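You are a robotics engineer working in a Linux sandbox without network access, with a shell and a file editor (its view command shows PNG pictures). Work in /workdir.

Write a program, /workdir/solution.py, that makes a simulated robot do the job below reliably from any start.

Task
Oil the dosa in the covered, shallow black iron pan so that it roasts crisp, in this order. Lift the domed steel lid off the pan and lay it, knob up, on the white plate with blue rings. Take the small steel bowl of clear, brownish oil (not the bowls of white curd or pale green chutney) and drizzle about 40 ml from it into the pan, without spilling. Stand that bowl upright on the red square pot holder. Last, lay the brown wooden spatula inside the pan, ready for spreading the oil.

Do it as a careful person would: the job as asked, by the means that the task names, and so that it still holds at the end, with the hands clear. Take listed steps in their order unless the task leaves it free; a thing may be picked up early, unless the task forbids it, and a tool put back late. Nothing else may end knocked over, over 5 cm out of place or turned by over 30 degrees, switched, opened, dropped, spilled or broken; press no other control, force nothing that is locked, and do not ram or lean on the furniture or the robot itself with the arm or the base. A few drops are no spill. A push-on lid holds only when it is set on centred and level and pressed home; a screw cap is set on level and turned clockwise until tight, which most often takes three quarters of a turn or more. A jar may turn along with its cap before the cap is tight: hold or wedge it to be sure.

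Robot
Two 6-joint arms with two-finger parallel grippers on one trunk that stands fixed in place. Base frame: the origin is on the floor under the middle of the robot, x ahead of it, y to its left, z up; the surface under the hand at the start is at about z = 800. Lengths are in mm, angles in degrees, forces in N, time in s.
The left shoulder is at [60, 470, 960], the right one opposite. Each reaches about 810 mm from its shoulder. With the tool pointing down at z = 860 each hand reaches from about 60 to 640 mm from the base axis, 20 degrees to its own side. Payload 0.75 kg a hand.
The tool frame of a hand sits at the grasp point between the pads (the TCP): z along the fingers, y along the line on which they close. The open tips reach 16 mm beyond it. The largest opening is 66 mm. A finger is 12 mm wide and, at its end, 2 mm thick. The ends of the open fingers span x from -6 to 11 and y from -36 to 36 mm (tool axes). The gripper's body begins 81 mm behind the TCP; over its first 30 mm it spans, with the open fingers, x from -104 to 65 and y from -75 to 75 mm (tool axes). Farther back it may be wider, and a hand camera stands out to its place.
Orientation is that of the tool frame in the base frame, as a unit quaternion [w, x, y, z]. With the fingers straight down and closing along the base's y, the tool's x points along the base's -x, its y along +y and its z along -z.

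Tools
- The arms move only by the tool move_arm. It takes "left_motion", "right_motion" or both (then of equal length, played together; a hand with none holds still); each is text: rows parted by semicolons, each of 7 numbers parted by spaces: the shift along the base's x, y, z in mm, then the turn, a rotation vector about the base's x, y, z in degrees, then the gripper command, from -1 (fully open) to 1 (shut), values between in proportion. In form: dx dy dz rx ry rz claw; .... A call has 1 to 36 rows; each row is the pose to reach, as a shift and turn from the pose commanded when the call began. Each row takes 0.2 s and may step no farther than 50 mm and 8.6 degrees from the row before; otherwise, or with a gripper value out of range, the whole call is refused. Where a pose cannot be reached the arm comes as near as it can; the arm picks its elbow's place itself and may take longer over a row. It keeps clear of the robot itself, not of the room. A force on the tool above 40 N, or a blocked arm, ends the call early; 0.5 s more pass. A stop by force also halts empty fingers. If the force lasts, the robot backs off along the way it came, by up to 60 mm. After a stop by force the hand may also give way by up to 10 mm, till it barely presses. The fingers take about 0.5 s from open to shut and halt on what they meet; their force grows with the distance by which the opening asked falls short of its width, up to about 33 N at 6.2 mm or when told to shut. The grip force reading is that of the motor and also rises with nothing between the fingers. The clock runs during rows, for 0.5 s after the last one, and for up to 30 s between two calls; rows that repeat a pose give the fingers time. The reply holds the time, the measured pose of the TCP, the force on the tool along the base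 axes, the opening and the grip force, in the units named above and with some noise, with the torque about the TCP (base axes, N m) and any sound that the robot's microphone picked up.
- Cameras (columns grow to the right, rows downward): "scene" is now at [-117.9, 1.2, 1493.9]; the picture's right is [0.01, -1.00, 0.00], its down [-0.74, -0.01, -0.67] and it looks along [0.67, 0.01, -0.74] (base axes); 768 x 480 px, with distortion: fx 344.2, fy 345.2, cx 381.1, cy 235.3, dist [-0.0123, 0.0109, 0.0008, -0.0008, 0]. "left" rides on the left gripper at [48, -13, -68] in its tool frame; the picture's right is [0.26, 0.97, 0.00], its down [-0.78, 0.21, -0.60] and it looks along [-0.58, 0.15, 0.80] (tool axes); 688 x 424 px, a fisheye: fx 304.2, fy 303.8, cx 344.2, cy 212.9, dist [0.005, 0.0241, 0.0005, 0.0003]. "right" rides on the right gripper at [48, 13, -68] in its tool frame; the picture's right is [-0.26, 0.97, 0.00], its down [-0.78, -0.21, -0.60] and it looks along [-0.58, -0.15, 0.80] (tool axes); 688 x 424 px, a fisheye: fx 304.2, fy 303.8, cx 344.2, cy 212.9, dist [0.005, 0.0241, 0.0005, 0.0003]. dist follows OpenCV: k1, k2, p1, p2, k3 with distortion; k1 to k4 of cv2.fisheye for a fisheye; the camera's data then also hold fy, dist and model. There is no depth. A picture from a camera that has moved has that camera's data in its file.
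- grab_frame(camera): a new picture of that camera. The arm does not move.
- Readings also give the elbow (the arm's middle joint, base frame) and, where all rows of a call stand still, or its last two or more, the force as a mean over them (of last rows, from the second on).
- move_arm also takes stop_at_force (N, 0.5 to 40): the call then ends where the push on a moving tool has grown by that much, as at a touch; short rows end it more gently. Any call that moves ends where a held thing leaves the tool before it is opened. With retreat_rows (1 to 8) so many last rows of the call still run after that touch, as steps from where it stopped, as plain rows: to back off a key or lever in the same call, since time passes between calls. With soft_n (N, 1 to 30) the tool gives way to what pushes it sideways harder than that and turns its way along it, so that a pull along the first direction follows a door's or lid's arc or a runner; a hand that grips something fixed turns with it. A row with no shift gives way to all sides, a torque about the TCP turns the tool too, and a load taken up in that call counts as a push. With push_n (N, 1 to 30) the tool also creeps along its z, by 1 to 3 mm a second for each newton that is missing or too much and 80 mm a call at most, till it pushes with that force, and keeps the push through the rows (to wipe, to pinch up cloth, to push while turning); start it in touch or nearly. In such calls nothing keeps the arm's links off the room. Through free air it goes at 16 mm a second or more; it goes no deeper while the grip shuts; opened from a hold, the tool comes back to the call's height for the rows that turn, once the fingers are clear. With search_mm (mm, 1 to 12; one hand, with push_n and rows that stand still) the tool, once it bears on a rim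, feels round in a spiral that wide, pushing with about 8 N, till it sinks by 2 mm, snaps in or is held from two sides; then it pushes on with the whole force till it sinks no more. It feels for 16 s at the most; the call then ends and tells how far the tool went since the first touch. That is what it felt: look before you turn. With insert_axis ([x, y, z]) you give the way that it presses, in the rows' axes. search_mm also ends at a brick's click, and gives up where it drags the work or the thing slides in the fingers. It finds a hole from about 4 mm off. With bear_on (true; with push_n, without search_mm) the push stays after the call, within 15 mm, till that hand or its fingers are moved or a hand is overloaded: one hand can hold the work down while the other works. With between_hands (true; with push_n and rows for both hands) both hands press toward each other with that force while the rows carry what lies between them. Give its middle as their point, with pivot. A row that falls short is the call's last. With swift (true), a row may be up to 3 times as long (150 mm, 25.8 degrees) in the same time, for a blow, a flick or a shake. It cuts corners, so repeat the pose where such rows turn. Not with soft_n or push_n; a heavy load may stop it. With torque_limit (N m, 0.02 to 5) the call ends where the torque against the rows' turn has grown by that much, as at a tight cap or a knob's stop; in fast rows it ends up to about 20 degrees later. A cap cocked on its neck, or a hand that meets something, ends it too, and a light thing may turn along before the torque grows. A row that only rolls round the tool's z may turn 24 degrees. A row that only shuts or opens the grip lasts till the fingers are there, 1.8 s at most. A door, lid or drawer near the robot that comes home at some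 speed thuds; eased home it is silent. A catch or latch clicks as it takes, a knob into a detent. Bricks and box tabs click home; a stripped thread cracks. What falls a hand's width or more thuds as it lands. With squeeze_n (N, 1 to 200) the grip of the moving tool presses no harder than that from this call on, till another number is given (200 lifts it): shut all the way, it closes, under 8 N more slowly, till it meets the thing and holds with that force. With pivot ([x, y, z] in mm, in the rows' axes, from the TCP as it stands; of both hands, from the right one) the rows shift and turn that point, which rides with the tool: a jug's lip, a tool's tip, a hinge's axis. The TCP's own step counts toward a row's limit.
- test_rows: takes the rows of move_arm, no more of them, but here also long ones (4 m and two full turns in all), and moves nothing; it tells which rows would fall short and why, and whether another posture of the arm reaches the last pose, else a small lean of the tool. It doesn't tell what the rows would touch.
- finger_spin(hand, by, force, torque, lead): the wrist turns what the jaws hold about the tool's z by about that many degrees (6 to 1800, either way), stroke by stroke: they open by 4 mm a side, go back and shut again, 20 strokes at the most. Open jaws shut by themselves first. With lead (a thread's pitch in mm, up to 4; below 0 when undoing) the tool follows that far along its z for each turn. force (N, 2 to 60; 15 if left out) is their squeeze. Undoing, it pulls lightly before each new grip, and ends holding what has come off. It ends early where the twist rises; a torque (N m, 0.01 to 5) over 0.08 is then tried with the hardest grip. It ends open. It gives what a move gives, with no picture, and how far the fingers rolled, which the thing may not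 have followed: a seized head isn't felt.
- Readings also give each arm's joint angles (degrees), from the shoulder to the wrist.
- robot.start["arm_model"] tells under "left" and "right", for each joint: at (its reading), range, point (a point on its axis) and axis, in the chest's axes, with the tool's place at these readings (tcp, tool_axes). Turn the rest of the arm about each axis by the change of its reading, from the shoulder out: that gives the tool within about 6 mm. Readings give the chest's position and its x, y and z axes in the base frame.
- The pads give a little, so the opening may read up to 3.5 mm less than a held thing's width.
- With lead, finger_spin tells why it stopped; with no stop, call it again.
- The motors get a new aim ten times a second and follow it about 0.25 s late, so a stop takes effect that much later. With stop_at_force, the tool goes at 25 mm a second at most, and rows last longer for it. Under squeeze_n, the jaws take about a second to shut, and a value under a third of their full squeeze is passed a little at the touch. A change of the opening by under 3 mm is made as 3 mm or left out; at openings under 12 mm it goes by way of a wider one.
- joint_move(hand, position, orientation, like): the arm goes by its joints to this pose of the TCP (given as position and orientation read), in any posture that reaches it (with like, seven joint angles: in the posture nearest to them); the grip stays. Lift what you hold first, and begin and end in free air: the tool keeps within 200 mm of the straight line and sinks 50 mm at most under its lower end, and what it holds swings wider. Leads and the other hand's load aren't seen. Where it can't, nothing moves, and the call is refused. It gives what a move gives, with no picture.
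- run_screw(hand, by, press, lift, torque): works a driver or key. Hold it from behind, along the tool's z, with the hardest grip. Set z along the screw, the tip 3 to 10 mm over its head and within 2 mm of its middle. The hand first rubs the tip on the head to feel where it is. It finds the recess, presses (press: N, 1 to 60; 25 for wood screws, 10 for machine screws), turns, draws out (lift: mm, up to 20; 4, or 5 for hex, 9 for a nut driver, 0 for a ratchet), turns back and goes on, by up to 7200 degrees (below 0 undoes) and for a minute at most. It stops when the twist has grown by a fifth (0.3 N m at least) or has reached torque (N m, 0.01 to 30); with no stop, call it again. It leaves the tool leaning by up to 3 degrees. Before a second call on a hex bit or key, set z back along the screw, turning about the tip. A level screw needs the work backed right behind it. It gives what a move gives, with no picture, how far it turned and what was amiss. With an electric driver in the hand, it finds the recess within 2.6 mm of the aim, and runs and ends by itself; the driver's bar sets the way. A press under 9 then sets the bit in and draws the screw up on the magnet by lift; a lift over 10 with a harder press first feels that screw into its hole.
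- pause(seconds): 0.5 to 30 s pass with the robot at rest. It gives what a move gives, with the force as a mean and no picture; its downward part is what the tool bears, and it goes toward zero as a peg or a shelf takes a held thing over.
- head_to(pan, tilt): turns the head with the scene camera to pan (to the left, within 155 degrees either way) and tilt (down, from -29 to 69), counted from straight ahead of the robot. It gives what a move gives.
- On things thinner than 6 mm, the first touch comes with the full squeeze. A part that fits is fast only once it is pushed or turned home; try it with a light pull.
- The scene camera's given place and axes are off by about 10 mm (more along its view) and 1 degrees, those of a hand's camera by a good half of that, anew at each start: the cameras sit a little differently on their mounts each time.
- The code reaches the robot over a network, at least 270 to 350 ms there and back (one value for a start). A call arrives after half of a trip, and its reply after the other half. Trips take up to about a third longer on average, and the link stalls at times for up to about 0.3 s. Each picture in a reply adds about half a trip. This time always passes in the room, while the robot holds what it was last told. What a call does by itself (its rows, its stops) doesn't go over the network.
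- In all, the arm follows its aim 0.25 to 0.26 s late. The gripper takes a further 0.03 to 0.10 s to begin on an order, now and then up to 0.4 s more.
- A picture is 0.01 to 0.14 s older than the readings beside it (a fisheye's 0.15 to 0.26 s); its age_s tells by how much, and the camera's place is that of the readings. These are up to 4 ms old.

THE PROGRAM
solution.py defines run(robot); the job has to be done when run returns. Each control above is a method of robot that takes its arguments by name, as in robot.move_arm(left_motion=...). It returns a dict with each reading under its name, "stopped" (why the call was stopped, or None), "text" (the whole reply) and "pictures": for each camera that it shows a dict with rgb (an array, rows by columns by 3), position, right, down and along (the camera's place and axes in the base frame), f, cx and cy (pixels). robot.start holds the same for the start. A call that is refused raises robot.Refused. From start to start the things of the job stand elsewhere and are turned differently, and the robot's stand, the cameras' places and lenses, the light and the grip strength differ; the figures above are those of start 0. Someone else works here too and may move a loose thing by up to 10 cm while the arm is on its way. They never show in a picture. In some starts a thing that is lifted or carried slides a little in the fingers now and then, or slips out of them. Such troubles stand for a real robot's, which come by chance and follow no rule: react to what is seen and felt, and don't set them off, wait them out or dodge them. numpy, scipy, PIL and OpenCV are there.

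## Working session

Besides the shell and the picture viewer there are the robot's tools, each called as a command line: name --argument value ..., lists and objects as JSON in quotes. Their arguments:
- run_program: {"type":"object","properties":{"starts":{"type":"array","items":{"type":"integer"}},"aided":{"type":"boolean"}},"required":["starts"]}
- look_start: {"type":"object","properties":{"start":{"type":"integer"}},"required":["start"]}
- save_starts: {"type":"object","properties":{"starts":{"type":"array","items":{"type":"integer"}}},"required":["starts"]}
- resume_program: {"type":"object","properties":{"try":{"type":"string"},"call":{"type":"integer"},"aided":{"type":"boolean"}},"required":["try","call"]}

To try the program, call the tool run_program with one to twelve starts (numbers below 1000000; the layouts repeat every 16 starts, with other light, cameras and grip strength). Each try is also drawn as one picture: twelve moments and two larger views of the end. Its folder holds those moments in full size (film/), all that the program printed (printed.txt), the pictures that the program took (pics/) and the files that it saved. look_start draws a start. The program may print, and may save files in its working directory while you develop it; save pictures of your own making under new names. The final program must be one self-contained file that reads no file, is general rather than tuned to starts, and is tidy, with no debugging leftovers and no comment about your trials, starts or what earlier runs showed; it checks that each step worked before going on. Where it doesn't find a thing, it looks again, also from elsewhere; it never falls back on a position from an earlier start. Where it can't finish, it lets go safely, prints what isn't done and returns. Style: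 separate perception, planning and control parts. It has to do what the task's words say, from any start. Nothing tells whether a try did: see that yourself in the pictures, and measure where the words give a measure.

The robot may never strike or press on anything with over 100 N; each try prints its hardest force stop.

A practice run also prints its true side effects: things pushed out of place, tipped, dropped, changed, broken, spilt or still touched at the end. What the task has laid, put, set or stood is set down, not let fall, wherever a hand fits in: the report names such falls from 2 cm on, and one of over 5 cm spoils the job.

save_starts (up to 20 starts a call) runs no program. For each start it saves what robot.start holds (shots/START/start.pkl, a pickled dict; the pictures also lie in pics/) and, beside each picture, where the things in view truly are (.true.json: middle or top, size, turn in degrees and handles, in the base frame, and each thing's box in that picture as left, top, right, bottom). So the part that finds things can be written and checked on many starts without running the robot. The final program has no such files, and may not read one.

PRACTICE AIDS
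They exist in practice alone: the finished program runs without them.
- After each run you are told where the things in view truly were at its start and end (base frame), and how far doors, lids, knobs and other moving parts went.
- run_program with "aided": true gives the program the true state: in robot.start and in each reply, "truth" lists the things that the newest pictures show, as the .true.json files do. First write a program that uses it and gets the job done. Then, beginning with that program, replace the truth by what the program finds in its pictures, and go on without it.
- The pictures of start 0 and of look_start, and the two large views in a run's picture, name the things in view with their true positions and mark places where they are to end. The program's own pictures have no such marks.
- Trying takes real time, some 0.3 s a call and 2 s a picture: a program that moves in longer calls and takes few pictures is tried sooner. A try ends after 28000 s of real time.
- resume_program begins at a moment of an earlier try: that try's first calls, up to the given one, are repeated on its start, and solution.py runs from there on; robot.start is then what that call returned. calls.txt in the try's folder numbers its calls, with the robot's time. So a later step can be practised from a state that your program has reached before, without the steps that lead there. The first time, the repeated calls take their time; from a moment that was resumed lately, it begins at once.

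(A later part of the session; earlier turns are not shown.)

```bash
cd /workdir && cat src/5_job.py
```

```text
# --------------------------------------------------------------------------------------
# Control: the steps of the job
# --------------------------------------------------------------------------------------
class Job:
    """Each step can be begun again from whatever state a trouble has left."""

    def __init__(self, robot):
        self.body = Body(robot)
        self.left, self.right = self.body.left, self.body.right
        self.plate = self.pan = self.holder = None
        self.dose = Dose()

    # Looking ---------------------------------------------------------------------------
    def rest(self, hand):
        """Lifts an empty hand clear of everything and takes it out of the head's view."""
        if np.linalg.norm(hand.pose.p - rest_pose(hand).p) > 40:
            if hand.pose.p[2] < 920:
                hand.reach(hand.pose.shifted(50 * UP), GENTLE, within=12, tries=2)
                hand.draw_in()
            hand.claw = -1.0
            hand.move(rest_pose(hand))

    def wake(self):
        """Finds out how each hand's camera sits."""
        self.body.call("head_to", pan=0, tilt=HEAD_TILT)
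        for hand in (self.left, self.right):
            self.rest(hand)
            best = 0.6
            for pose in wall_poses(hand):
                hand.move(pose)
                mount, support = measure_mount(hand.picture(), hand.name, hand.opening)
                log("mount", hand.name, mount.p - STATED_MOUNT[hand.name].p, support)  #DEV
                if support > best:
                    hand.mount, best = mount, support
                if best > 0.92:
                    break
            self.rest(hand)

    def outlooks(self):
        """Views of the counter, from the head first and then from each free hand."""
        free = [hand for hand in (self.right, self.left) if not hand.load]
        for hand in free:
            self.rest(hand)
        yield self.body.look()
        for pan in (-20, 20, 0):
            self.body.call("head_to", pan=pan, tilt=HEAD_TILT)
            yield self.body.look()
        if len(free) == 2:
            for hand in free:
                for pose in search_poses(hand):
                    hand.move(pose)
                    yield hand.look()
                self.rest(hand)

    def locate(self, *things):
        """The place of the first of some things that can be seen."""
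        for view in self.outlooks():
            for thing in things:
                found = find(view, thing)
                if found:
                    log("located", thing.name, found)  #DEV
                    return found
        raise Trouble(f"the {things[0].name} was not found")

    def sight(self, hand, thing, near, reach, yaw=None):
        """Finds a level thing in a hand's picture, and the hand's own tilt by it."""
        found = find(hand.look(), thing, near, (reach, reach), yaw)
        log("sighted", thing.name, found)  #DEV
        if not found:
            raise Trouble(f"the {thing.name} is not where it was seen")
        return hand.level_by(found)

    def followed(self, found, view=None):
        """A thing at its new place, if the head sees past the arms that it has been moved."""
        view = (view or self.body.look()).without(*self.left.bulk(), *self.right.bulk())
        seen = find(view, found.thing.known(), found.centre, (125, 125))
        log("followed", found.thing.name, seen)  #DEV
        if not seen:
            return found
        in_sight = view.shows(view.project(seen.pose.out(seen.thing.outline))).mean()
        return seen if apart(seen.centre, found.centre) > (10 if in_sight > 0.7 else 22) else found

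    def bring(self, hand, target, route_to, pace, looks=None):
        """Carries a load over a target. The head then checks where the target lies and, given the
        load's looks in the hand, where that is; the hand follows till both agree."""
        for _ in range(5):
            goal = target.centre + hand.offset
            route = list(route_to(goal))
            hand.convey(route + route[-1:], pace)
            view, load = self.body.look(), hand.load_pose.p
            near = load - hand.offset
            seen = looks and find(view, looks._replace(height=near[2]), near, (70, 70))
            log("in hand", seen, load, hand.offset)  #DEV
            if seen:
                hand.match(seen.centre, load)
            target = self.followed(target, view)
            if apart(goal, target.centre + hand.offset) < 6:
                return target
        raise Trouble(f"the {target.thing.name} does not stay in its place")

    def home_in(self, hand, found, grip_of, back, up, tilt, reach=(24, 16)):
        """Hovers off a thing till the hand's camera finds it where it was expected."""
        for _ in range(4):
            hand.reach(standing_off(grip_of(found), back, up), STEADY, within=4, tries=2)
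            seen = follow_up(hand.look(), found.thing, found, reach, tilt)
            log("homing", found.thing.name, seen)  #DEV
            settled = np.linalg.norm(seen.centre - found.centre) < 10
            if settled and seen.support > 0.55:
                return seen if seen.support > 0.7 else found
            if seen.support < 0.65:
                break
            found = seen._replace(axis=found.axis)
        raise Trouble(f"the {found.thing.name} is not where it was seen")

    def lies_on(self, hand, thing, target, within):
        """Whether the head sees a thing on the middle of a target. If it is off, the hand that
        laid it there learns by how much."""
        view = next(self.outlooks())
        found = find(view, thing, target.centre, (125, 125))
        if not found:
            return False
        target = self.followed(target, view.without(found.pose.out(thing.bulk)))
        log("lies", thing.name, found, apart(found.centre, target.centre))  #DEV
        if apart(found.centre, target.centre) > within and thing.name in hand.parted:
            hand.match(found.centre, hand.parted[thing.name].p)
        return apart(found.centre, target.centre) <= within

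    def set_down(self, hand, rise):
        """Sets the load down on something that is about rise higher than its usual ground."""
        if not hand.lower(hand.load_pose.p[2] - hand.offset[2] - hand.load.height - rise, 36):
            raise Trouble(f"the {hand.load.name} met nothing as it went down")
        hand.release()
        self.rest(hand)

    # The lid ---------------------------------------------------------------------------
    def take_lid(self):
        hand = self.left
        seen = self.locate(LID, KNOB)
        knob = Found(at_height(seen.centre, KNOB.height), UP, 0.0, thing=KNOB)
        hand.move(standing_off(knob_grip(hand, knob.centre), 50, 120))
        view = hand.look()
        lid = find(view, LID, knob.centre, (130, 130)) if seen.thing is LID else None
        log("sighted lid", lid)  #DEV
        if lid:
            lid = hand.level_by(lid)
            knob = lid._replace(centre=lid.centre + KNOB_RISE * lid.axis, thing=KNOB)
        else:
            knob = follow_up(view, KNOB, knob, (45, 25), 0.7)
        knob = self.home_in(hand, knob, lambda found: knob_grip(hand, found.centre), 0, 38, 0.7)
        if KNOB.name not in hand.parted:
            hand.match((self.followed(seen) if seen.thing is LID else seen).centre, knob.centre)
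            hand.offset[2] = knob.centre[2] - KNOB.height
        hand.reach(knob_grip(hand, knob.centre), GENTLE)
        hand.grasp(KNOB, knob._replace(centre=hand.pose.p + UP).pose, 22, 40)
        hand.carry(upright(hand.level(hand.load_pose.p, KNOB.height + LID_LIFT), 0), GENTLE)

    def lay_lid(self):
        hand = self.left
        if not hand.load:
            self.plate = self.followed(self.plate) if self.plate else self.locate(PLATE)
            self.take_lid()

        def route_to(plate):
            for point in spaced([hand.load_pose.p, plate], 50):
                yield upright(hand.level(point, KNOB.height + LID_LIFT), 0)

        self.plate = self.bring(hand, self.plate, route_to, STEADY)
        self.set_down(hand, -2)

    def lid_is_laid(self):
        return self.lies_on(self.left, KNOB, self.plate, 22)

    # The oil ---------------------------------------------------------------------------
    def grasp_bowl(self):
        """Looks for the bowl where it left the fingers, if it has, or else all over the counter."""
        hand = self.right
        parted = hand.parted.pop(BOWL.name, None)
        seen = None if parted else self.locate(BOWL)
        near = at_height(seen.centre if seen else parted.p, BOWL.height)
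        hand.move(bowl_overlook(near))
        bowl = self.sight(hand, BOWL, near, 160) if seen else self.sight(hand, BOWL.known(), near, 70)
        hand.set_opening(BOWL_OPENING)

        def grip_of(found):
            return bowl_grip(hand, found)

        bowl = hand.level_by(self.home_in(hand, bowl, grip_of, 45, 75, 2))
        if seen:
            hand.match(seen.centre, bowl.centre)
        bowl = self.home_in(hand, bowl, grip_of, 10, 36, 1, (6, 6))
        if seen:
            hand.offset[2] = bowl.centre[2] - BOWL.height
        grip = grip_of(bowl)
        hand.reach(standing_off(grip, 0, 22), GENTLE, within=3)
        hand.reach(grip, GENTLE, within=3, tries=3)
        hand.grasp(BOWL, bowl._replace(yaw=heading_of_tool(grip)).pose, 3.3, 12)
        hand.held = hand.held.turned(BOWL_SAG * hand.held.R[:, 0], np.zeros(3))
        return bowl.centre

    def take_bowl(self):
        """A bowl that stands too far out for a deep grip is first set down nearer."""
        hand = self.right
        for may_shift in (True, False):
            rim = self.grasp_bowl()
            shallow = lean_of(hand.pose) > BOWL_LEAN + 5
            heading = bowl_heading(hand, rim)
            hand.carry(upright(rim + 14 * UP, heading), GENTLE, tries=4)
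            hand.draw_in()
            if not (shallow and may_shift):
                hand.convey([upright(at_height(hand.load_pose.p, rim[2] + 26), heading)], GENTLE)
                break
            hand.convey((upright(at_height(point, rim[2] + 14), heading)
                         for point in spaced([hand.load_pose.p, rim - [46, 0, 0]], 18)), GENTLE)
            self.set_down(hand, 0)

    def gauge(self, place, askew):
        """The depth of the oil in the held bowl, which is first set upright if it leans more
        than askew."""
        hand, depth = self.right, None
        for _ in range(3):
            view, pose = self.left.look(), hand.load_pose
            bowl = find_held_bowl(view, Found(pose.p, pose.R[:, 2], 0.0))
            oil = find_oil(view, bowl)
            log("gauge", bowl, "off", bowl.centre - pose.p, "read", pose.R[:2, 2] * 57.3, "depth", oil.depth, oil.up[:2] * 57.3, oil.tinge)  #DEV
            if bowl.support < 0.62 or oil.tinge < 0.02:
                continue
            depth, axis = oil.depth, swing(oil.up, UP) @ bowl.axis
            if angle_between(axis, pose.R[:, 2]) < askew:
                break
            askew = 4
            hand.held = hand.pose.inverse().then(Pose(pose.p, swing(pose.R[:, 2], axis) @ pose.R))
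            hand.convey([place] * 2, GENTLE)
        if depth is None:
            raise Trouble("the oil in the bowl cannot be seen")
        return depth

    def drizzle(self, place, angle):
        """Tips the bowl slowly, lets the oil run, tips it back and gauges what has gone."""
        hand = self.right
        hand.convey([tipped(place, angle - 7)], (6, 2))
        hand.convey([tipped(place, angle - 1.5), tipped(place, angle)], CREEP)
        self.body.call("pause", seconds=4)
        farthest, before = hand.pose, angle_between(hand.load_pose.R[:, 2], UP)
        hand.convey([place.shifted(5 * UP), place], (8, 3))
        self.body.call("pause", seconds=2)
        depth = self.gauge(place, 4)
        reached = angle_between(farthest.then(hand.held).R[:, 2], UP)
        self.dose.note(depth, reached, abs(reached - before))
        log("POUR asked", angle, "reached", before, reached, "poured", self.dose.poured, "bias", self.dose.bias)  #DEV

    def hold_over_pan(self):
        """Takes the bowl to where it pours, and the left hand to where it sees into it."""
        hand = self.right
        self.rest(self.left)
        self.pan = self.bring(hand, self.pan, lambda pan: bowl_route(
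            hand, hand.load_pose.p, pouring_place(hand, pan).p, pan), GENTLE)
        place = pouring_place(hand, self.pan.centre + hand.offset)
        self.left.reach(watch_pose(self.left, place), STEADY, within=8, tries=2)
        return place

    def pour_oil(self):
        if not self.right.load:
            self.holder = self.holder or self.locate(HOLDER)
            self.pan = self.followed(self.pan) if self.pan else self.locate(DOSA)
            self.take_bowl()
        place = self.hold_over_pan()
        self.dose.begin(self.gauge(place, 2))
        for _ in range(7):
            if self.dose.complete:
                break
            if self.followed(self.pan) is not self.pan:
                place = self.hold_over_pan()
            self.drizzle(place, self.dose.next_angle())
        self.rest(self.left)

    def oil_is_poured(self):
        return self.dose.complete

    def stand_bowl(self):
        hand = self.right
        self.holder = self.followed(self.holder)
        if not hand.load:
            self.take_bowl()
        self.holder = self.bring(hand, self.holder, lambda holder: bowl_route(
            hand, hand.load_pose.p, holder, self.pan.centre + hand.offset), GENTLE, HELD_BOWL)
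        self.set_down(hand, HOLDER_THICKNESS)

    def bowl_stands(self):
        return self.lies_on(self.right, STANDING_BOWL, self.holder, 28)

    # The spatula -----------------------------------------------------------------------
    def find_spatula(self):
        """The spatula as the right hand sees it from close above: where it left the fingers, if it
        has, or else anywhere on the counter."""
        hand = self.right
        parted = hand.parted.pop(SPATULA.name, None)
        fallen = parted and find(next(self.outlooks()), FALLEN_SPATULA, parted.p - hand.offset, (70, 70),
                                 heading_of(parted.R[:, 0]))
        log("fallen", fallen)  #DEV

        def grip_of(found):
            return spatula_grip(hand, found._replace(axis=UP), self.pan.centre)

        if fallen:
            spatula = fallen._replace(centre=fallen.centre + hand.offset)
            hand.move(standing_off(grip_of(spatula), 45, 120))
            hand.set_opening(SPATULA_OPENING)
            spatula = unrolled(self.home_in(hand, spatula, grip_of, 45, 90, 10, (30, 24)))
            return unrolled(self.home_in(hand, spatula, grip_of, 0, 45, 4, (12, 8)))
        seen = self.locate(SPATULA)
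        hand.move(standing_off(grip_of(seen), 100, 170))
        spatula = self.sight(hand, SPATULA, seen.centre, 130)
        hand.set_opening(SPATULA_OPENING)
        spatula = self.home_in(hand, spatula, grip_of, 45, 70, 1)
        spatula = self.home_in(hand, spatula, grip_of, 0, 32, 1, (12, 8))
        hand.match(seen.centre, spatula.centre)
        return spatula._replace(axis=UP)

    def take_spatula(self):
        """The fingers feel for the ground under it, which tells its height best."""
        hand = self.right
        spatula = self.find_spatula()
        grip = spatula_grip(hand, spatula, self.pan.centre)
        hand.reach(standing_off(grip, 0, 14), GENTLE)
        if hand.lower(hand.pose.p[2] - grip.p[2], 16 if spatula.thing is SPATULA else 3):
            hand.rise(2.0)
            spatula = spatula._replace(centre=spatula.centre + (hand.pose.p - grip.p) * UP)
        across = hand.pose.R[:, 1]
        hand.grasp(SPATULA, spatula.pose.shifted(across * ((hand.pose.p - spatula.centre) @ across)), 6, 26)
        lifted = upright(hand.level(hand.load_pose.p, SPATULA.height + 42), spatula.yaw)
        hand.convey([lifted] * 2, GENTLE)

    def lay_spatula(self):
        hand = self.right
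        if not hand.load:
            self.pan = self.followed(self.pan)
            self.take_spatula()
        self.pan = self.bring(hand, self.pan, lambda pan: spatula_route(
            hand, pan, self.holder.centre + hand.offset), STEADY, HELD_SPATULA)
        hand.carry(upright(hand.level(self.pan.centre + hand.offset, LAID_SPATULA.height + 3),
                           heading_of(hand.load_pose.R[:, 0])), GENTLE)
        hand.release()
        self.rest(hand)

    def spatula_is_laid(self):
        return self.lies_on(self.right, LAID_SPATULA, self.pan, 26)

    # Troubles --------------------------------------------------------------------------
    def secure(self, hand, keep_hold):
        """Levels a load and sets it down unless it is firmly held; takes a free hand out of the way."""
        if not hand.load:
            return self.rest(hand)
        place = upright(hand.load_pose.p, heading_of(hand.load_pose.R[:, 0]))
        if angle_between(hand.load_pose.R[:, 2], UP) > 5:
            hand.carry(place, (8, 3))
        if keep_hold and hand.firm:
            return None
        if hand.load is BOWL:
            spot = clear_of_rim(place.p, self.pan.centre + hand.offset)
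            hand.convey((place._replace(p=point) for point in spaced([place.p, spot], 30)), GENTLE)
        return self.set_down(hand, HOLDER_THICKNESS)

    def recover(self, keep_hold=True):
        for hand in (self.right, self.left):
            for _ in range(3):
                try:
                    self.secure(hand, keep_hold)
                    break
                except (Trouble, self.body.robot.Refused) as trouble:
                    print(f"While clearing up: {trouble}.")

    def give_up(self):
        """Lets go of everything; the bowl goes to the pot holder if it can."""
        self.recover()
        if self.right.load is BOWL:
            self.attempt(self.stand_bowl, self.bowl_stands, tries=1)
        self.recover(keep_hold=False)

    def attempt(self, do, holds, tries=6):
        for _ in range(tries):
            try:
                do()
                if holds():
                    return True
                print("The step did not hold; doing it again.")
            except (Trouble, self.body.robot.Refused) as trouble:
                print(f"Trouble: {trouble}.")
                log("TROUBLE", trouble)  #DEV
                self.recover()
        return False


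def run(robot):
    job = Job(robot)
    steps = [("lay the lid on the plate", job.lay_lid, job.lid_is_laid),
             ("pour the oil into the pan", job.pour_oil, job.oil_is_poured),
             ("stand the bowl on the pot holder", job.stand_bowl, job.bowl_stands),
             ("lay the spatula in the pan", job.lay_spatula, job.spatula_is_laid)]
    job.attempt(job.wake, lambda: True)
    for k, (_, do, holds) in enumerate(steps):
        if not job.attempt(do, holds):
            job.give_up()
            print("Not done:", "; ".join(step[0] for step in steps[k:]))
            return
    print(f"Done, with about {job.dose.poured:.0f} ml of oil in the pan.")
```

```bash
cd /workdir && cat src/4_control.py
```

```text
# --------------------------------------------------------------------------------------
# Control: hands and head
# --------------------------------------------------------------------------------------
class Trouble(Exception):
    """Something went wrong with a step; it may be worth another try."""


class Hand:
    """One arm with its gripper and camera, steered in closed loop on its readings."""

    def __init__(self, body, name):
        self.body, self.name = body, name
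        self.side = 1 if name == "left" else -1
        self.arm = Arm(body.robot.start, name)
        self.mount = STATED_MOUNT[name]
        self.skew = np.eye(3)  # turns the tool's read axes into its true ones
        self.offset = np.zeros(3)  # from where the head sees a place to where this arm reads it
        self.slack = np.zeros(3)  # where waist, shoulder and elbow stand in their play, -1 to 1
        self.claw = -1.0
        self.load = None  # the thing that the fingers hold
        self.held = None  # its pose in the tool frame
        self.narrowest = 0.0  # the least opening of a firm grip on it
        self.firm = False
        self.parted = {}  # where loads were let go or lost, by their names

    def reading(self, what):
        return self.body.readings[f"{self.name}_{what}"]

    @property
    def pose(self):
        w, x, y, z = self.reading("orientation")
        return Pose(np.array(self.reading("position"), float),
                    self.skew @ Rotation.from_quat([x, y, z, w]).as_matrix())

    @property
    def opening(self):
        return self.reading("grip_width")

    @property
    def load_pose(self):
        return self.pose.then(self.held)

    @property
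    def stretched(self):
        return self.arm.spare(self.as_read(self.pose)) < 48

    def bulk(self):
        """Convex parts that together enclose the arm and its load, where the head sees them."""
        pose, half = self.pose, self.opening / 2
        parts = [np.vstack([box((-4, 12), (-half - 5, half + 5), [18]),
                            box((-37, 25), (-half - 40, half + 40), [-81])]),
                 box((-45, 45), (-75, 75), (-135, -81)), box((-104, 75), (-35, 35), (-135, -60))]
        parts = [pose.out(part) for part in parts]
        joints = [pose.out([0, 0, -135]), pose.out([0, 0, -self.arm.hand]),
                  np.array(self.reading("elbow")), self.arm.shoulder]
        girth = box(*[(-26, 26)] * 3)
        parts += [np.vstack([a + girth, b + girth]) for a, b in zip(joints, joints[1:])]
        parts += [self.load_pose.out(self.load.bulk)] if self.load else []
        return [part - self.offset for part in parts]

    def as_read(self, pose):
        return Pose(pose.p, self.skew.T @ pose.R)

    def leaning(self, point, heading, least, spare=20.0):
        """The pose at a point with the smallest lean that leaves the arm some stretch to spare."""
        for lean in np.arange(least, 66.0):
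            pose = Pose(np.asarray(point, float), tool_axes(heading, lean))
            if self.arm.spare(self.as_read(pose)) >= spare:
                break
        return pose

    def picture(self):
        return View(self.body.robot.grab_frame(camera=self.name)["pictures"][self.name])

    def look(self):
        view = self.picture()
        read = view.pose.then(STATED_MOUNT[self.name].inverse())
        view.pose = Pose(read.p, self.skew @ read.R).then(self.mount)
        view.hidden = finger_mask(view, self.mount, self.opening)
        return view

    def level_by(self, found):
        """Learns the hand's true tilt from a level thing that it has just seen; returns its place.
        A thing that seems to lean more than a hand can be off does lean."""
        if angle_between(found.axis, UP) > 7.5:
            return found
        correction, tcp = swing(found.axis, UP), self.pose.p
        self.skew = correction @ self.skew
        return found._replace(centre=tcp + correction @ (found.centre - tcp), axis=UP)

    def match(self, seen, read):
        """Learns the offset from one place as the head sees it and as this arm reads it. Places
        too far apart for that are those of a thing that was moved in between."""
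        if apart(seen, read) < 55:
            self.offset[:2] = (read - seen)[:2]

    def level(self, point, z):
        """The point at a true height, as this arm reads it."""
        return at_height(point, z + self.offset[2])

    def _rows(self, path):
        """Rows for a path, led by the play of every joint that changes its direction."""
        start = self.as_read(self.pose)
        angles, slack = self.arm.angles(start), self.slack
        lead = self.arm.lead(start, slack)
        rows, last = [], np.zeros(6)
        for pose in map(self.as_read, path):
            ahead = self.arm.angles(pose)
            slack = np.clip(slack + (ahead - angles) / 0.1, -1, 1)
            angles = ahead
            led = self.arm.nudged(pose, self.arm.lead(pose, slack) - lead)
            row = np.r_[led.p - start.p, turn_vector(led.R @ start.R.T)]
            parts = int(max(np.linalg.norm(row[:3] - last[:3]) / 48,
                            np.linalg.norm(row[3:] - last[3:]) / 8.3)) + 1
            rows += [last + (row - last) * k / parts for k in range(1, parts + 1)]
            last = row
        return rows, slack

    def _play(self, rows, **options):
        """Runs rows in as many calls as they need; tells why they were stopped, if they were."""
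        done, stopped = np.zeros(6), None
        for first in range(0, len(rows), MAX_ROWS):
            chunk = rows[first:first + MAX_ROWS]
            text = ";".join(" ".join(f"{v:.2f}" for v in (
                *(row[:3] - done[:3]), *turn_vector(turn(row[3:]) @ turn(done[3:]).T), self.claw))
                for row in chunk)
            stopped = self.body.call("move_arm", **{f"{self.name}_motion": text}, **options).get("stopped")
            if stopped:
                self.slack = np.array([0.0, 0.64, 0.0])  # the aim is now where the arm stands
            self._feel_grip()
            if stopped:
                break
            done = chunk[-1]
        return stopped

    def _part(self):
        load, self.load = self.load, None
        self.parted[load.name] = self.load_pose
        return load

    def _feel_grip(self):
        if self.load and self.opening < EMPTY_OPENING:
            raise Trouble(f"the {self._part().name} slipped out of the fingers")
        if self.load and self.firm and self.opening < self.narrowest:
            self.firm = False
            raise Trouble(f"the {self.load.name} is slipping")

    def follow(self, path, rest=1, **options):
        rows, self.slack = self._rows(path)
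        return self._play(rows + [rows[-1]] * rest, **options)

    def move(self, goal, pace=BRISK, pivot=(0, 0, 0)):
        """A stretched arm is now and then stopped by its own friction. It then starts anew, as
        long as it gains ground."""
        for spent in range(8):
            start = self.pose
            if not self.follow(straight_path(start, goal, pace, pivot)):
                return
            stuck = spent > 1 and np.linalg.norm(self.pose.p - start.p) < 3
            if stuck or self.arm.spare(self.as_read(start)) > 65:
                break
        raise Trouble(f"the {self.name} arm was stopped on its way")

    def reach(self, goal, pace=BRISK, pivot=(0, 0, 0), within=2.5, tries=4):
        """Moves to a pose and corrects till the readings agree with it."""
        for _ in range(tries):
            self.move(goal, pace, pivot)
            if (np.linalg.norm(self.pose.p - goal.p) < within and
                    np.linalg.norm(turn_vector(self.pose.R @ goal.R.T)) < 0.5 * within):
                break

    def draw_in(self):
        """Near full stretch, the joints' friction reads as an overload when shoulder and elbow
        fold together. So they take turns: the shoulder lifts, the elbow lowers and draws in."""
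        base = self.pose
        for _ in range(8):
            if not self.stretched:
                break
            for joint, height, ahead in ((SHOULDER, 20, 1.5), (ELBOW, 0, 0)):
                x, _, z = self.arm.stroke(self.as_read(self.pose), joint,
                                          base.p[2] + height - self.pose.p[2]).p
                self.move(Pose(np.array([x + ahead, base.p[1], z]), base.R), GENTLE)

    def carry(self, goal, pace, within=4.0, tries=2):
        """Takes the load to a pose."""
        self.reach(goal.then(self.held.inverse()), pace, self.held.p, within, tries)

    def convey(self, route, pace):
        """Carries in short moves, so that the load keeps its height and a failing grip is felt."""
        for pose in route:
            self.carry(pose, pace, tries=1)

    def lower(self, gap, beyond):
        """Goes down in small steps till the load or the fingers rest on what lies about gap below:
        the hand then stays behind its aim, and the force grows beyond the joints' friction.
        Tells whether that happened before it had gone so far beyond."""
        floor, step = self.pose.p[2] - gap - beyond, self.arm.give(self.pose)
        self.move(self.pose.shifted(min(5 - gap, -step) * UP), GENTLE)
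        friction, lags = self.reading("ft_force")[2], []
        while True:
            aim = self.pose.shifted(-step * UP)
            self.move(aim, CREEP)
            lags.append(self.pose.p[2] - aim.p[2])
            push = self.reading("ft_force")[2] - friction
            if push > 7 or (push > 4 and lags[-1] > 0.5 * step) or sum(lags[-3:]) > 2.15 * step:
                break
            if self.pose.p[2] < floor:
                return False
        self._play([np.r_[0, 0, max(0.8 * sum(lags[-3:]), step), 0, 0, 0]] * 2)
        return True

    def rise(self, by):
        """Lifts the hand just off what it touches."""
        height = self.pose.p[2] + by
        for _ in range(5):
            if self.pose.p[2] < height - 0.7:
                self.move(Pose(at_height(self.pose.p, height), self.pose.R), CREEP)

    def set_opening(self, width):
        self.claw = float(np.clip(1 - 2 * width / FULL_OPENING, -1, 1))
        self._play([np.zeros(6)] * 3)

    def grasp(self, thing, pose, narrowest, widest):
        """Shuts the fingers on a thing that stands at a pose."""
        before = self.opening
        self.set_opening(0)
        if not narrowest <= self.opening <= widest:
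            self.set_opening(before)
            raise Trouble(f"the fingers missed the {thing.name}")
        self.load, self.held = thing, self.pose.inverse().then(pose)
        self.narrowest, self.firm = narrowest, True

    def release(self):
        self._part()
        self.set_opening(self.opening + 34)


class Body:
    """The robot: two hands, the head's camera and the newest readings."""

    def __init__(self, robot):
        self.robot = robot
        self.readings = dict(robot.start)
        self.left, self.right = Hand(self, "left"), Hand(self, "right")

    def call(self, tool, **arguments):
        reply = getattr(self.robot, tool)(**arguments)
        self.readings.update(reply)
        return reply

    def look(self):
        return View(self.robot.grab_frame(camera="scene")["pictures"]["scene"])
```

```bash
cd /workdir && cat src/1_geometry.py src/2a_fit.py
```

```text
"""Oil the dosa: lid onto the plate, 40 ml of oil into the pan, bowl onto the pot holder,
spatula into the pan. Lengths are in mm, angles in degrees, places in the base frame."""
import copy
from itertools import islice
from typing import Callable, NamedTuple

import cv2
import numpy as np
from scipy.ndimage import map_coordinates, uniform_filter1d
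from scipy.optimize import brentq, least_squares
from scipy.spatial.transform import Rotation

# --------------------------------------------------------------------------------------
# Geometry
# --------------------------------------------------------------------------------------
UP = np.array([0.0, 0.0, 1.0])
RED, GREEN, BLUE = range(3)


def unit(v):
    v = np.asarray(v, float)
    return v / (np.linalg.norm(v, axis=-1, keepdims=True) + 1e-12)


def turn(vector):
    """Rotation matrix of a rotation vector in degrees."""
    return Rotation.from_rotvec(np.radians(vector)).as_matrix()


def turn_vector(matrix):
    return np.degrees(Rotation.from_matrix(matrix).as_rotvec())


def angle_between(a, b):
    return float(np.degrees(np.arccos(np.clip(unit(a) @ unit(b), -1, 1))))


def toward(heading):
    """Level unit vector of a heading, counted from the base's x to the left."""
    return np.array([np.cos(np.radians(heading)), np.sin(np.radians(heading)), 0.0])


def arc(first, last, step=4.0):
    """Level unit vectors through a range of headings."""
    return np.array([toward(heading) for heading in np.arange(first, last + 0.1, step)])


def swing(start, end):
    """The smallest rotation that takes one direction to another."""
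    return turn(unit(np.cross(start, end)) * angle_between(start, end))


def heading_of(v):
    return float(np.degrees(np.arctan2(v[1], v[0])))


def wrap(angle):
    return (angle + 180) % 360 - 180


def at_height(point, z):
    return np.array([point[0], point[1], z], float)


def apart(a, b):
    """The distance between two points, seen from above."""
    return float(np.hypot(a[0] - b[0], a[1] - b[1]))


def box(xs, ys, zs):
    return np.array([(x, y, z) for x in xs for y in ys for z in zs], float)


def tool_axes(heading, lean):
    """Fingers leaning from straight down toward a heading, closing along a level line."""
    return turn([0, 0, heading]) @ turn([0, -lean, 0]) @ np.diag([-1.0, 1.0, -1.0])


def ring(centre, radius, axis=UP, count=72):
    """Points of a circle and the outward direction at each."""
    axis = unit(axis)
    a = unit(np.cross([0.0, 1.0, 0.0], axis))
    t = np.linspace(0, 2 * np.pi, count, endpoint=False)[:, None]
    outward = np.cos(t) * a + np.sin(t) * np.cross(axis, a)
    return np.asarray(centre, float) + radius * outward, outward


class Pose(NamedTuple):
    """A frame: its origin and its axes as columns."""
    p: np.ndarray
    R: np.ndarray

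    def out(self, local):
        return self.p + np.asarray(local, float) @ self.R.T

    def into(self, point):
        return (np.asarray(point, float) - self.p) @ self.R

    def shifted(self, by):
        return Pose(self.p + np.asarray(by, float), self.R)

    def turned(self, vector, about):
        R = turn(vector)
        return Pose(about + R @ (self.p - about), R @ self.R)

    def then(self, other):
        return Pose(self.out(other.p), self.R @ other.R)

    def inverse(self):
        return Pose(-self.p @ self.R, self.R.T)


def square_axes(columns):
    u, _, vt = np.linalg.svd(np.array(columns, float).T)
    return u @ vt


class View:
    """A picture with its lens and its camera's pose."""

    def __init__(self, picture):
        self.rgb = np.asarray(picture["rgb"], np.float32)
        self.pose = Pose(np.array(picture["position"], float),
                         square_axes([picture["right"], picture["down"], picture["along"]]))
        self.focal = np.array([picture["f"], picture.get("fy", picture["f"])])
        self.middle = np.array([picture["cx"], picture["cy"]])
        self.dist = np.r_[np.ravel(picture.get("dist", [])), np.zeros(5)][:5]
        self.fisheye = picture.get("model") == "fisheye"
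        self.blurs = {}
        self.hidden = np.zeros(self.rgb.shape[:2], bool)

    def seen_from(self, pose):
        other = copy.copy(self)
        other.pose = pose
        return other

    def project(self, points):
        x, y, z = np.moveaxis(self.pose.into(points), -1, 0)
        k = self.dist
        if self.fisheye:
            r = np.hypot(x, y) + 1e-9
            t = np.arctan2(r, z)
            gain = t * np.polyval([k[3], k[2], k[1], k[0], 1], t * t) / r
            u, v = x * gain, y * gain
        else:
            a, b = x / np.maximum(z, 1e-3), y / np.maximum(z, 1e-3)
            r2 = np.minimum(a * a + b * b, 9.0)
            gain = np.polyval([k[4], k[1], k[0], 1], r2)
            u = a * gain + 2 * k[2] * a * b + k[3] * (r2 + 2 * a * a)
            v = b * gain + k[2] * (r2 + 2 * b * b) + 2 * k[3] * a * b
        return np.stack([u, v], -1) * self.focal + self.middle

    def rays(self, pixels):
        """Unit directions, in the base frame, in which pixels look."""
        pixels = np.asarray(pixels, float)
        aim = flat = (pixels - self.middle) / self.focal
        for _ in range(8):
            r = np.linalg.norm(flat, axis=-1, keepdims=True) + 1e-9
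            local = (np.concatenate([flat * np.sin(r) / r, np.cos(r)], -1) if self.fisheye
                     else np.concatenate([flat, np.ones_like(r)], -1))
            flat = flat + aim - (self.project(self.pose.out(local)) - self.middle) / self.focal
        return unit(local @ self.pose.R.T)

    def on_level(self, pixels, z):
        """Where pixels meet the level plane at a height."""
        rays = self.rays(pixels)
        return self.pose.p + rays * ((z - self.pose.p[2]) / np.minimum(rays[..., 2:], -1e-3))

    def colours(self, points):
        pixels = self.project(points)
        return np.stack([self.sample(self.rgb[..., k], pixels) for k in range(3)], -1)

    def sample(self, image, pixels, order=1):
        return map_coordinates(image, [pixels[..., 1], pixels[..., 0]], order=order,
                               mode="nearest", prefilter=False)

    def shows(self, pixels):
        """Which pixels lie in the picture and are not covered by the hand's own fingers."""
        rows, cols = self.hidden.shape
        u, v = np.round(np.moveaxis(np.clip(pixels, -9, 9999), -1, 0)).astype(int)
        inside = (u >= 2) & (u < cols - 2) & (v >= 2) & (v < rows - 2)
        return inside & ~self.hidden[np.clip(v, 0, rows - 1), np.clip(u, 0, cols - 1)]

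    def blurred(self, blur):
        if blur not in self.blurs:
            self.blurs[blur] = cv2.GaussianBlur(self.rgb, (0, 0), blur) + 12
        return self.blurs[blur]

    def shade(self, blur=0.8):
        """Logarithmic brightness, so that an edge's strength does not depend on exposure."""
        return np.log(self.blurred(blur) @ np.full(3, 1 / 3, np.float32))

    def tint(self, more, less, blur=0.9):
        """Logarithmic ratio of two colour channels."""
        return np.log(self.blurred(blur)[..., more] / self.blurred(blur)[..., less])

    def typical(self, image, points, share=0.5):
        """A quantile of an image over those points that the picture shows."""
        pixels = self.project(points)
        values = self.sample(image, pixels)[self.shows(pixels)]
        return float(np.quantile(values, share)) if values.size else np.nan

    def without(self, *bodies):
        """The same view with the convex hulls of some sets of points hidden."""
        other = copy.copy(self)
        mask = self.hidden.astype(np.uint8)
        for points in bodies:
            cv2.fillConvexPoly(mask, cv2.convexHull(self.project(points).astype(np.int32)), 1)
        other.hidden = mask > 0
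        return other


# --------------------------------------------------------------------------------------
# Perception: fitting outlines to edges
# --------------------------------------------------------------------------------------
def outline_pixels(view, points, tangents, light_side):
    """Pixels of an outline and its unit normals in the picture, pointing to the light side."""
    pixels = view.project(points)
    along = unit(view.project(points + 0.2 * tangents) - pixels)
    normals = np.stack([-along[..., 1], along[..., 0]], -1)
    side = np.sum((view.project(points + 0.2 * light_side) - pixels) * normals, -1)
    return pixels, normals * np.where(side < 0, -1, 1)[..., None]


def nearest_edges(view, image, pixels, normals, reach):
    """The steepest rise of the image within reach along each normal, and its steepness."""
    steps = np.arange(-reach - 1, reach + 1.01, 0.5)
    probes = pixels[:, None] + normals[:, None] * steps[None, :, None]
    profile = view.sample(image, probes)
    slope = (profile[:, 2:] - profile[:, :-2]) * view.shows(probes[:, 1:-1])
    steps = steps[1:-1]
    best = np.argmax((slope * (1 - 0.4 * (steps / (reach + 1)) ** 2))[:, 1:-1], 1) + 1
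    rows = np.arange(len(best))
    before, peak, after = (slope[rows, best + k] for k in (-1, 0, 1))
    fine = np.clip(0.5 * (before - after) / np.minimum(before - 2 * peak + after, -1e-6), -1, 1)
    return pixels + normals * (steps[best] + 0.5 * fine)[:, None], peak


def fit_outline(view, image, model, guess, spread, reaches, contrast=0.04):
    """Fits model(x) -> (points, tangents, light_side) to the edges of an image.

    spread is how far each parameter is expected to lie from zero. Returns the parameters
    and the share of the visible outline that lies on an edge."""
    x = np.array(guess, float)
    support = 0.0
    for reach in reaches:
        pixels, normals = outline_pixels(view, *model(x))
        edges, steepness = nearest_edges(view, image, pixels, normals, reach)
        visible = view.shows(pixels)
        weight = np.clip(steepness / contrast - 0.3, 0, 1) * visible

        def misfit(y):
            return np.sum((view.project(model(y)[0]) - edges) * normals, 1)

        for _ in range(3):
            w = weight / np.sqrt(1 + (misfit(x) / max(0.5, reach / 3)) ** 2)
            x = least_squares(lambda y: np.r_[w * misfit(y), y / spread], x, method="lm",
                              x_scale=spread, max_nfev=40).x
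        support = np.sum(weight * (np.abs(misfit(x)) < 1.2)) / max(visible.sum(), 0.4 * len(edges))
    return x, float(support)


def shift_scores(view, image, outline, shifts, contrast=0.04):
    """For each shift of an outline, how much of it then lies on edges (at most 1)."""
    points, tangents, light_side = outline
    normals = outline_pixels(view, points, tangents, light_side)[1]
    slope_v, slope_u = np.gradient(image)
    scores = []
    for chunk in np.array_split(shifts, 1 + len(shifts) // 4000):
        pixels = view.project(points[None] + chunk[:, None])
        rise = (view.sample(slope_u, pixels, 0) * normals[:, 0]
                + view.sample(slope_v, pixels, 0) * normals[:, 1])
        visible = view.shows(pixels)
        scores.append(np.sum(np.tanh(rise / contrast) * visible, 1)
                      / np.maximum(visible.sum(1), 0.7 * len(points)))
    return np.concatenate(scores)


def peaks(places, scores, count, gap):
    """Indices of the best-scoring places that lie apart from each other."""
    scores, found = np.array(scores, float), []
    while len(found) < count and np.isfinite(scores.max()):
        found.append(int(np.argmax(scores)))
        scores[np.linalg.norm(places - places[found[-1]], axis=1) < gap] = -np.inf
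    return found


def shift_grid(reach, step, axes=np.eye(3)):
    """All shifts up to reach in steps of step along three axes (columns)."""
    lines = [s * np.arange(-round(r / s), round(r / s) + 1) for r, s in zip(reach, step)]
    return np.stack(np.meshgrid(*lines), -1).reshape(-1, 3) @ axes.T


class Found(NamedTuple):
    """A thing's place, with the share of its outline that was found in the picture."""
    centre: np.ndarray
    axis: np.ndarray
    support: float
    yaw: float = 0.0
    thing: "Thing" = None

    @property
    def pose(self):
        return Pose(self.centre, swing(UP, self.axis) @ turn([0, 0, self.yaw]))


# --------------------------------------------------------------------------------------
# Perception: where a hand's camera sits, told by the fingers' edges in its picture
# --------------------------------------------------------------------------------------
FULL_OPENING = 66.0
STATED_MOUNT = {
    hand: Pose(np.array([47.6, 12.65 * s, -68.0]),
               square_axes([[-0.2562 * s, 0.9666, 0.0], [-0.7756, -0.2054 * s, -0.5969],
                            [-0.5769, -0.1533 * s, 0.8023]]))
    for hand, s in (("left", -1), ("right", 1))}
# Straight edges of one finger in tool axes, y counted outward from its gripping face.
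FINGER_EDGES = (((8.2, 0, 16), (-1.8, 0, 16), 8),
                ((-1.8, 0, 16), (-23.6, 6.1, -45), 20),
                ((8.2, 1.9, 16), (13.8, 14.15, -12), 16))
FINGER_HULL = ((9, -1, 17), (-3, -1, 17), (9, 3, 17), (-25, 5, -45), (-37, 8, -75), (15, 16, -12),
               (25, 0, -35), (25, 32, -35), (-25, 40, -45), (25, 40, -60), (13, 5, -75))


def on_finger(point, side, opening):
    return np.asarray(point, float) * [1, side, 1] + [0, side * opening / 2, 0]


def finger_outline(opening):
    points, tangents, light_side = [], [], []
    for side in (1, -1):
        for start, end, count in FINGER_EDGES:
            a, b = on_finger(start, side, opening), on_finger(end, side, opening)
            edge = a + np.linspace(0.12, 0.9, count)[:, None] * (b - a)
            points.append(edge)
            tangents.append(np.tile(unit(b - a), (count, 1)))
            light_side.append(unit(edge - on_finger((3, 4, -10), side, opening)))
    return np.vstack(points), np.vstack(tangents), np.vstack(light_side)


def finger_mask(view, mount, opening):
    """The pixels that a hand's own fingers and the lens's dark corners cover."""
    mask = np.zeros(view.hidden.shape, np.uint8)
    share = np.linspace(0, 1, 8)[:, None, None, None]
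    for side in (1, -1):
        corners = on_finger(FINGER_HULL, side, opening)
        points = (corners[None, :, None] * share + corners[None, None] * (1 - share)).reshape(-1, 3)
        pixels = view.seen_from(mount).project(points)
        cv2.fillConvexPoly(mask, cv2.convexHull(pixels.astype(np.int32)), 1)
    v, u = np.indices(mask.shape)
    return (mask > 0) | (np.hypot(u - view.middle[0], v - view.middle[1]) > 335)


def measure_mount(view, hand, opening):
    """The camera's true pose in the tool frame, and how well the fingers' edges fit it."""
    stated = STATED_MOUNT[hand]
    local = view.seen_from(stated)
    points, tangents, light_side = outline = finger_outline(opening)
    shifts = shift_grid([16, 16, 32], [0.8, 0.8, 2.0], stated.R)
    scores = shift_scores(local, view.shade(2.0), outline, shifts, 0.05)

    def model(x):
        R = turn(x[3:])
        return (points - stated.p + x[:3]) @ R.T + stated.p, tangents @ R.T, light_side @ R.T

    spread = np.array([9, 9, 9, 0.8, 0.8, 0.8])
    x, support = max((fit_outline(local, view.shade(), model, np.r_[shifts[i], 0, 0, 0], spread,
                                  (6, 3, 2, 1.5)) for i in peaks(shifts, scores, 4, 3.0)),
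                     key=lambda fit: fit[1])
    return Pose(stated.p - x[:3], turn(x[3:]).T @ stated.R), support
```

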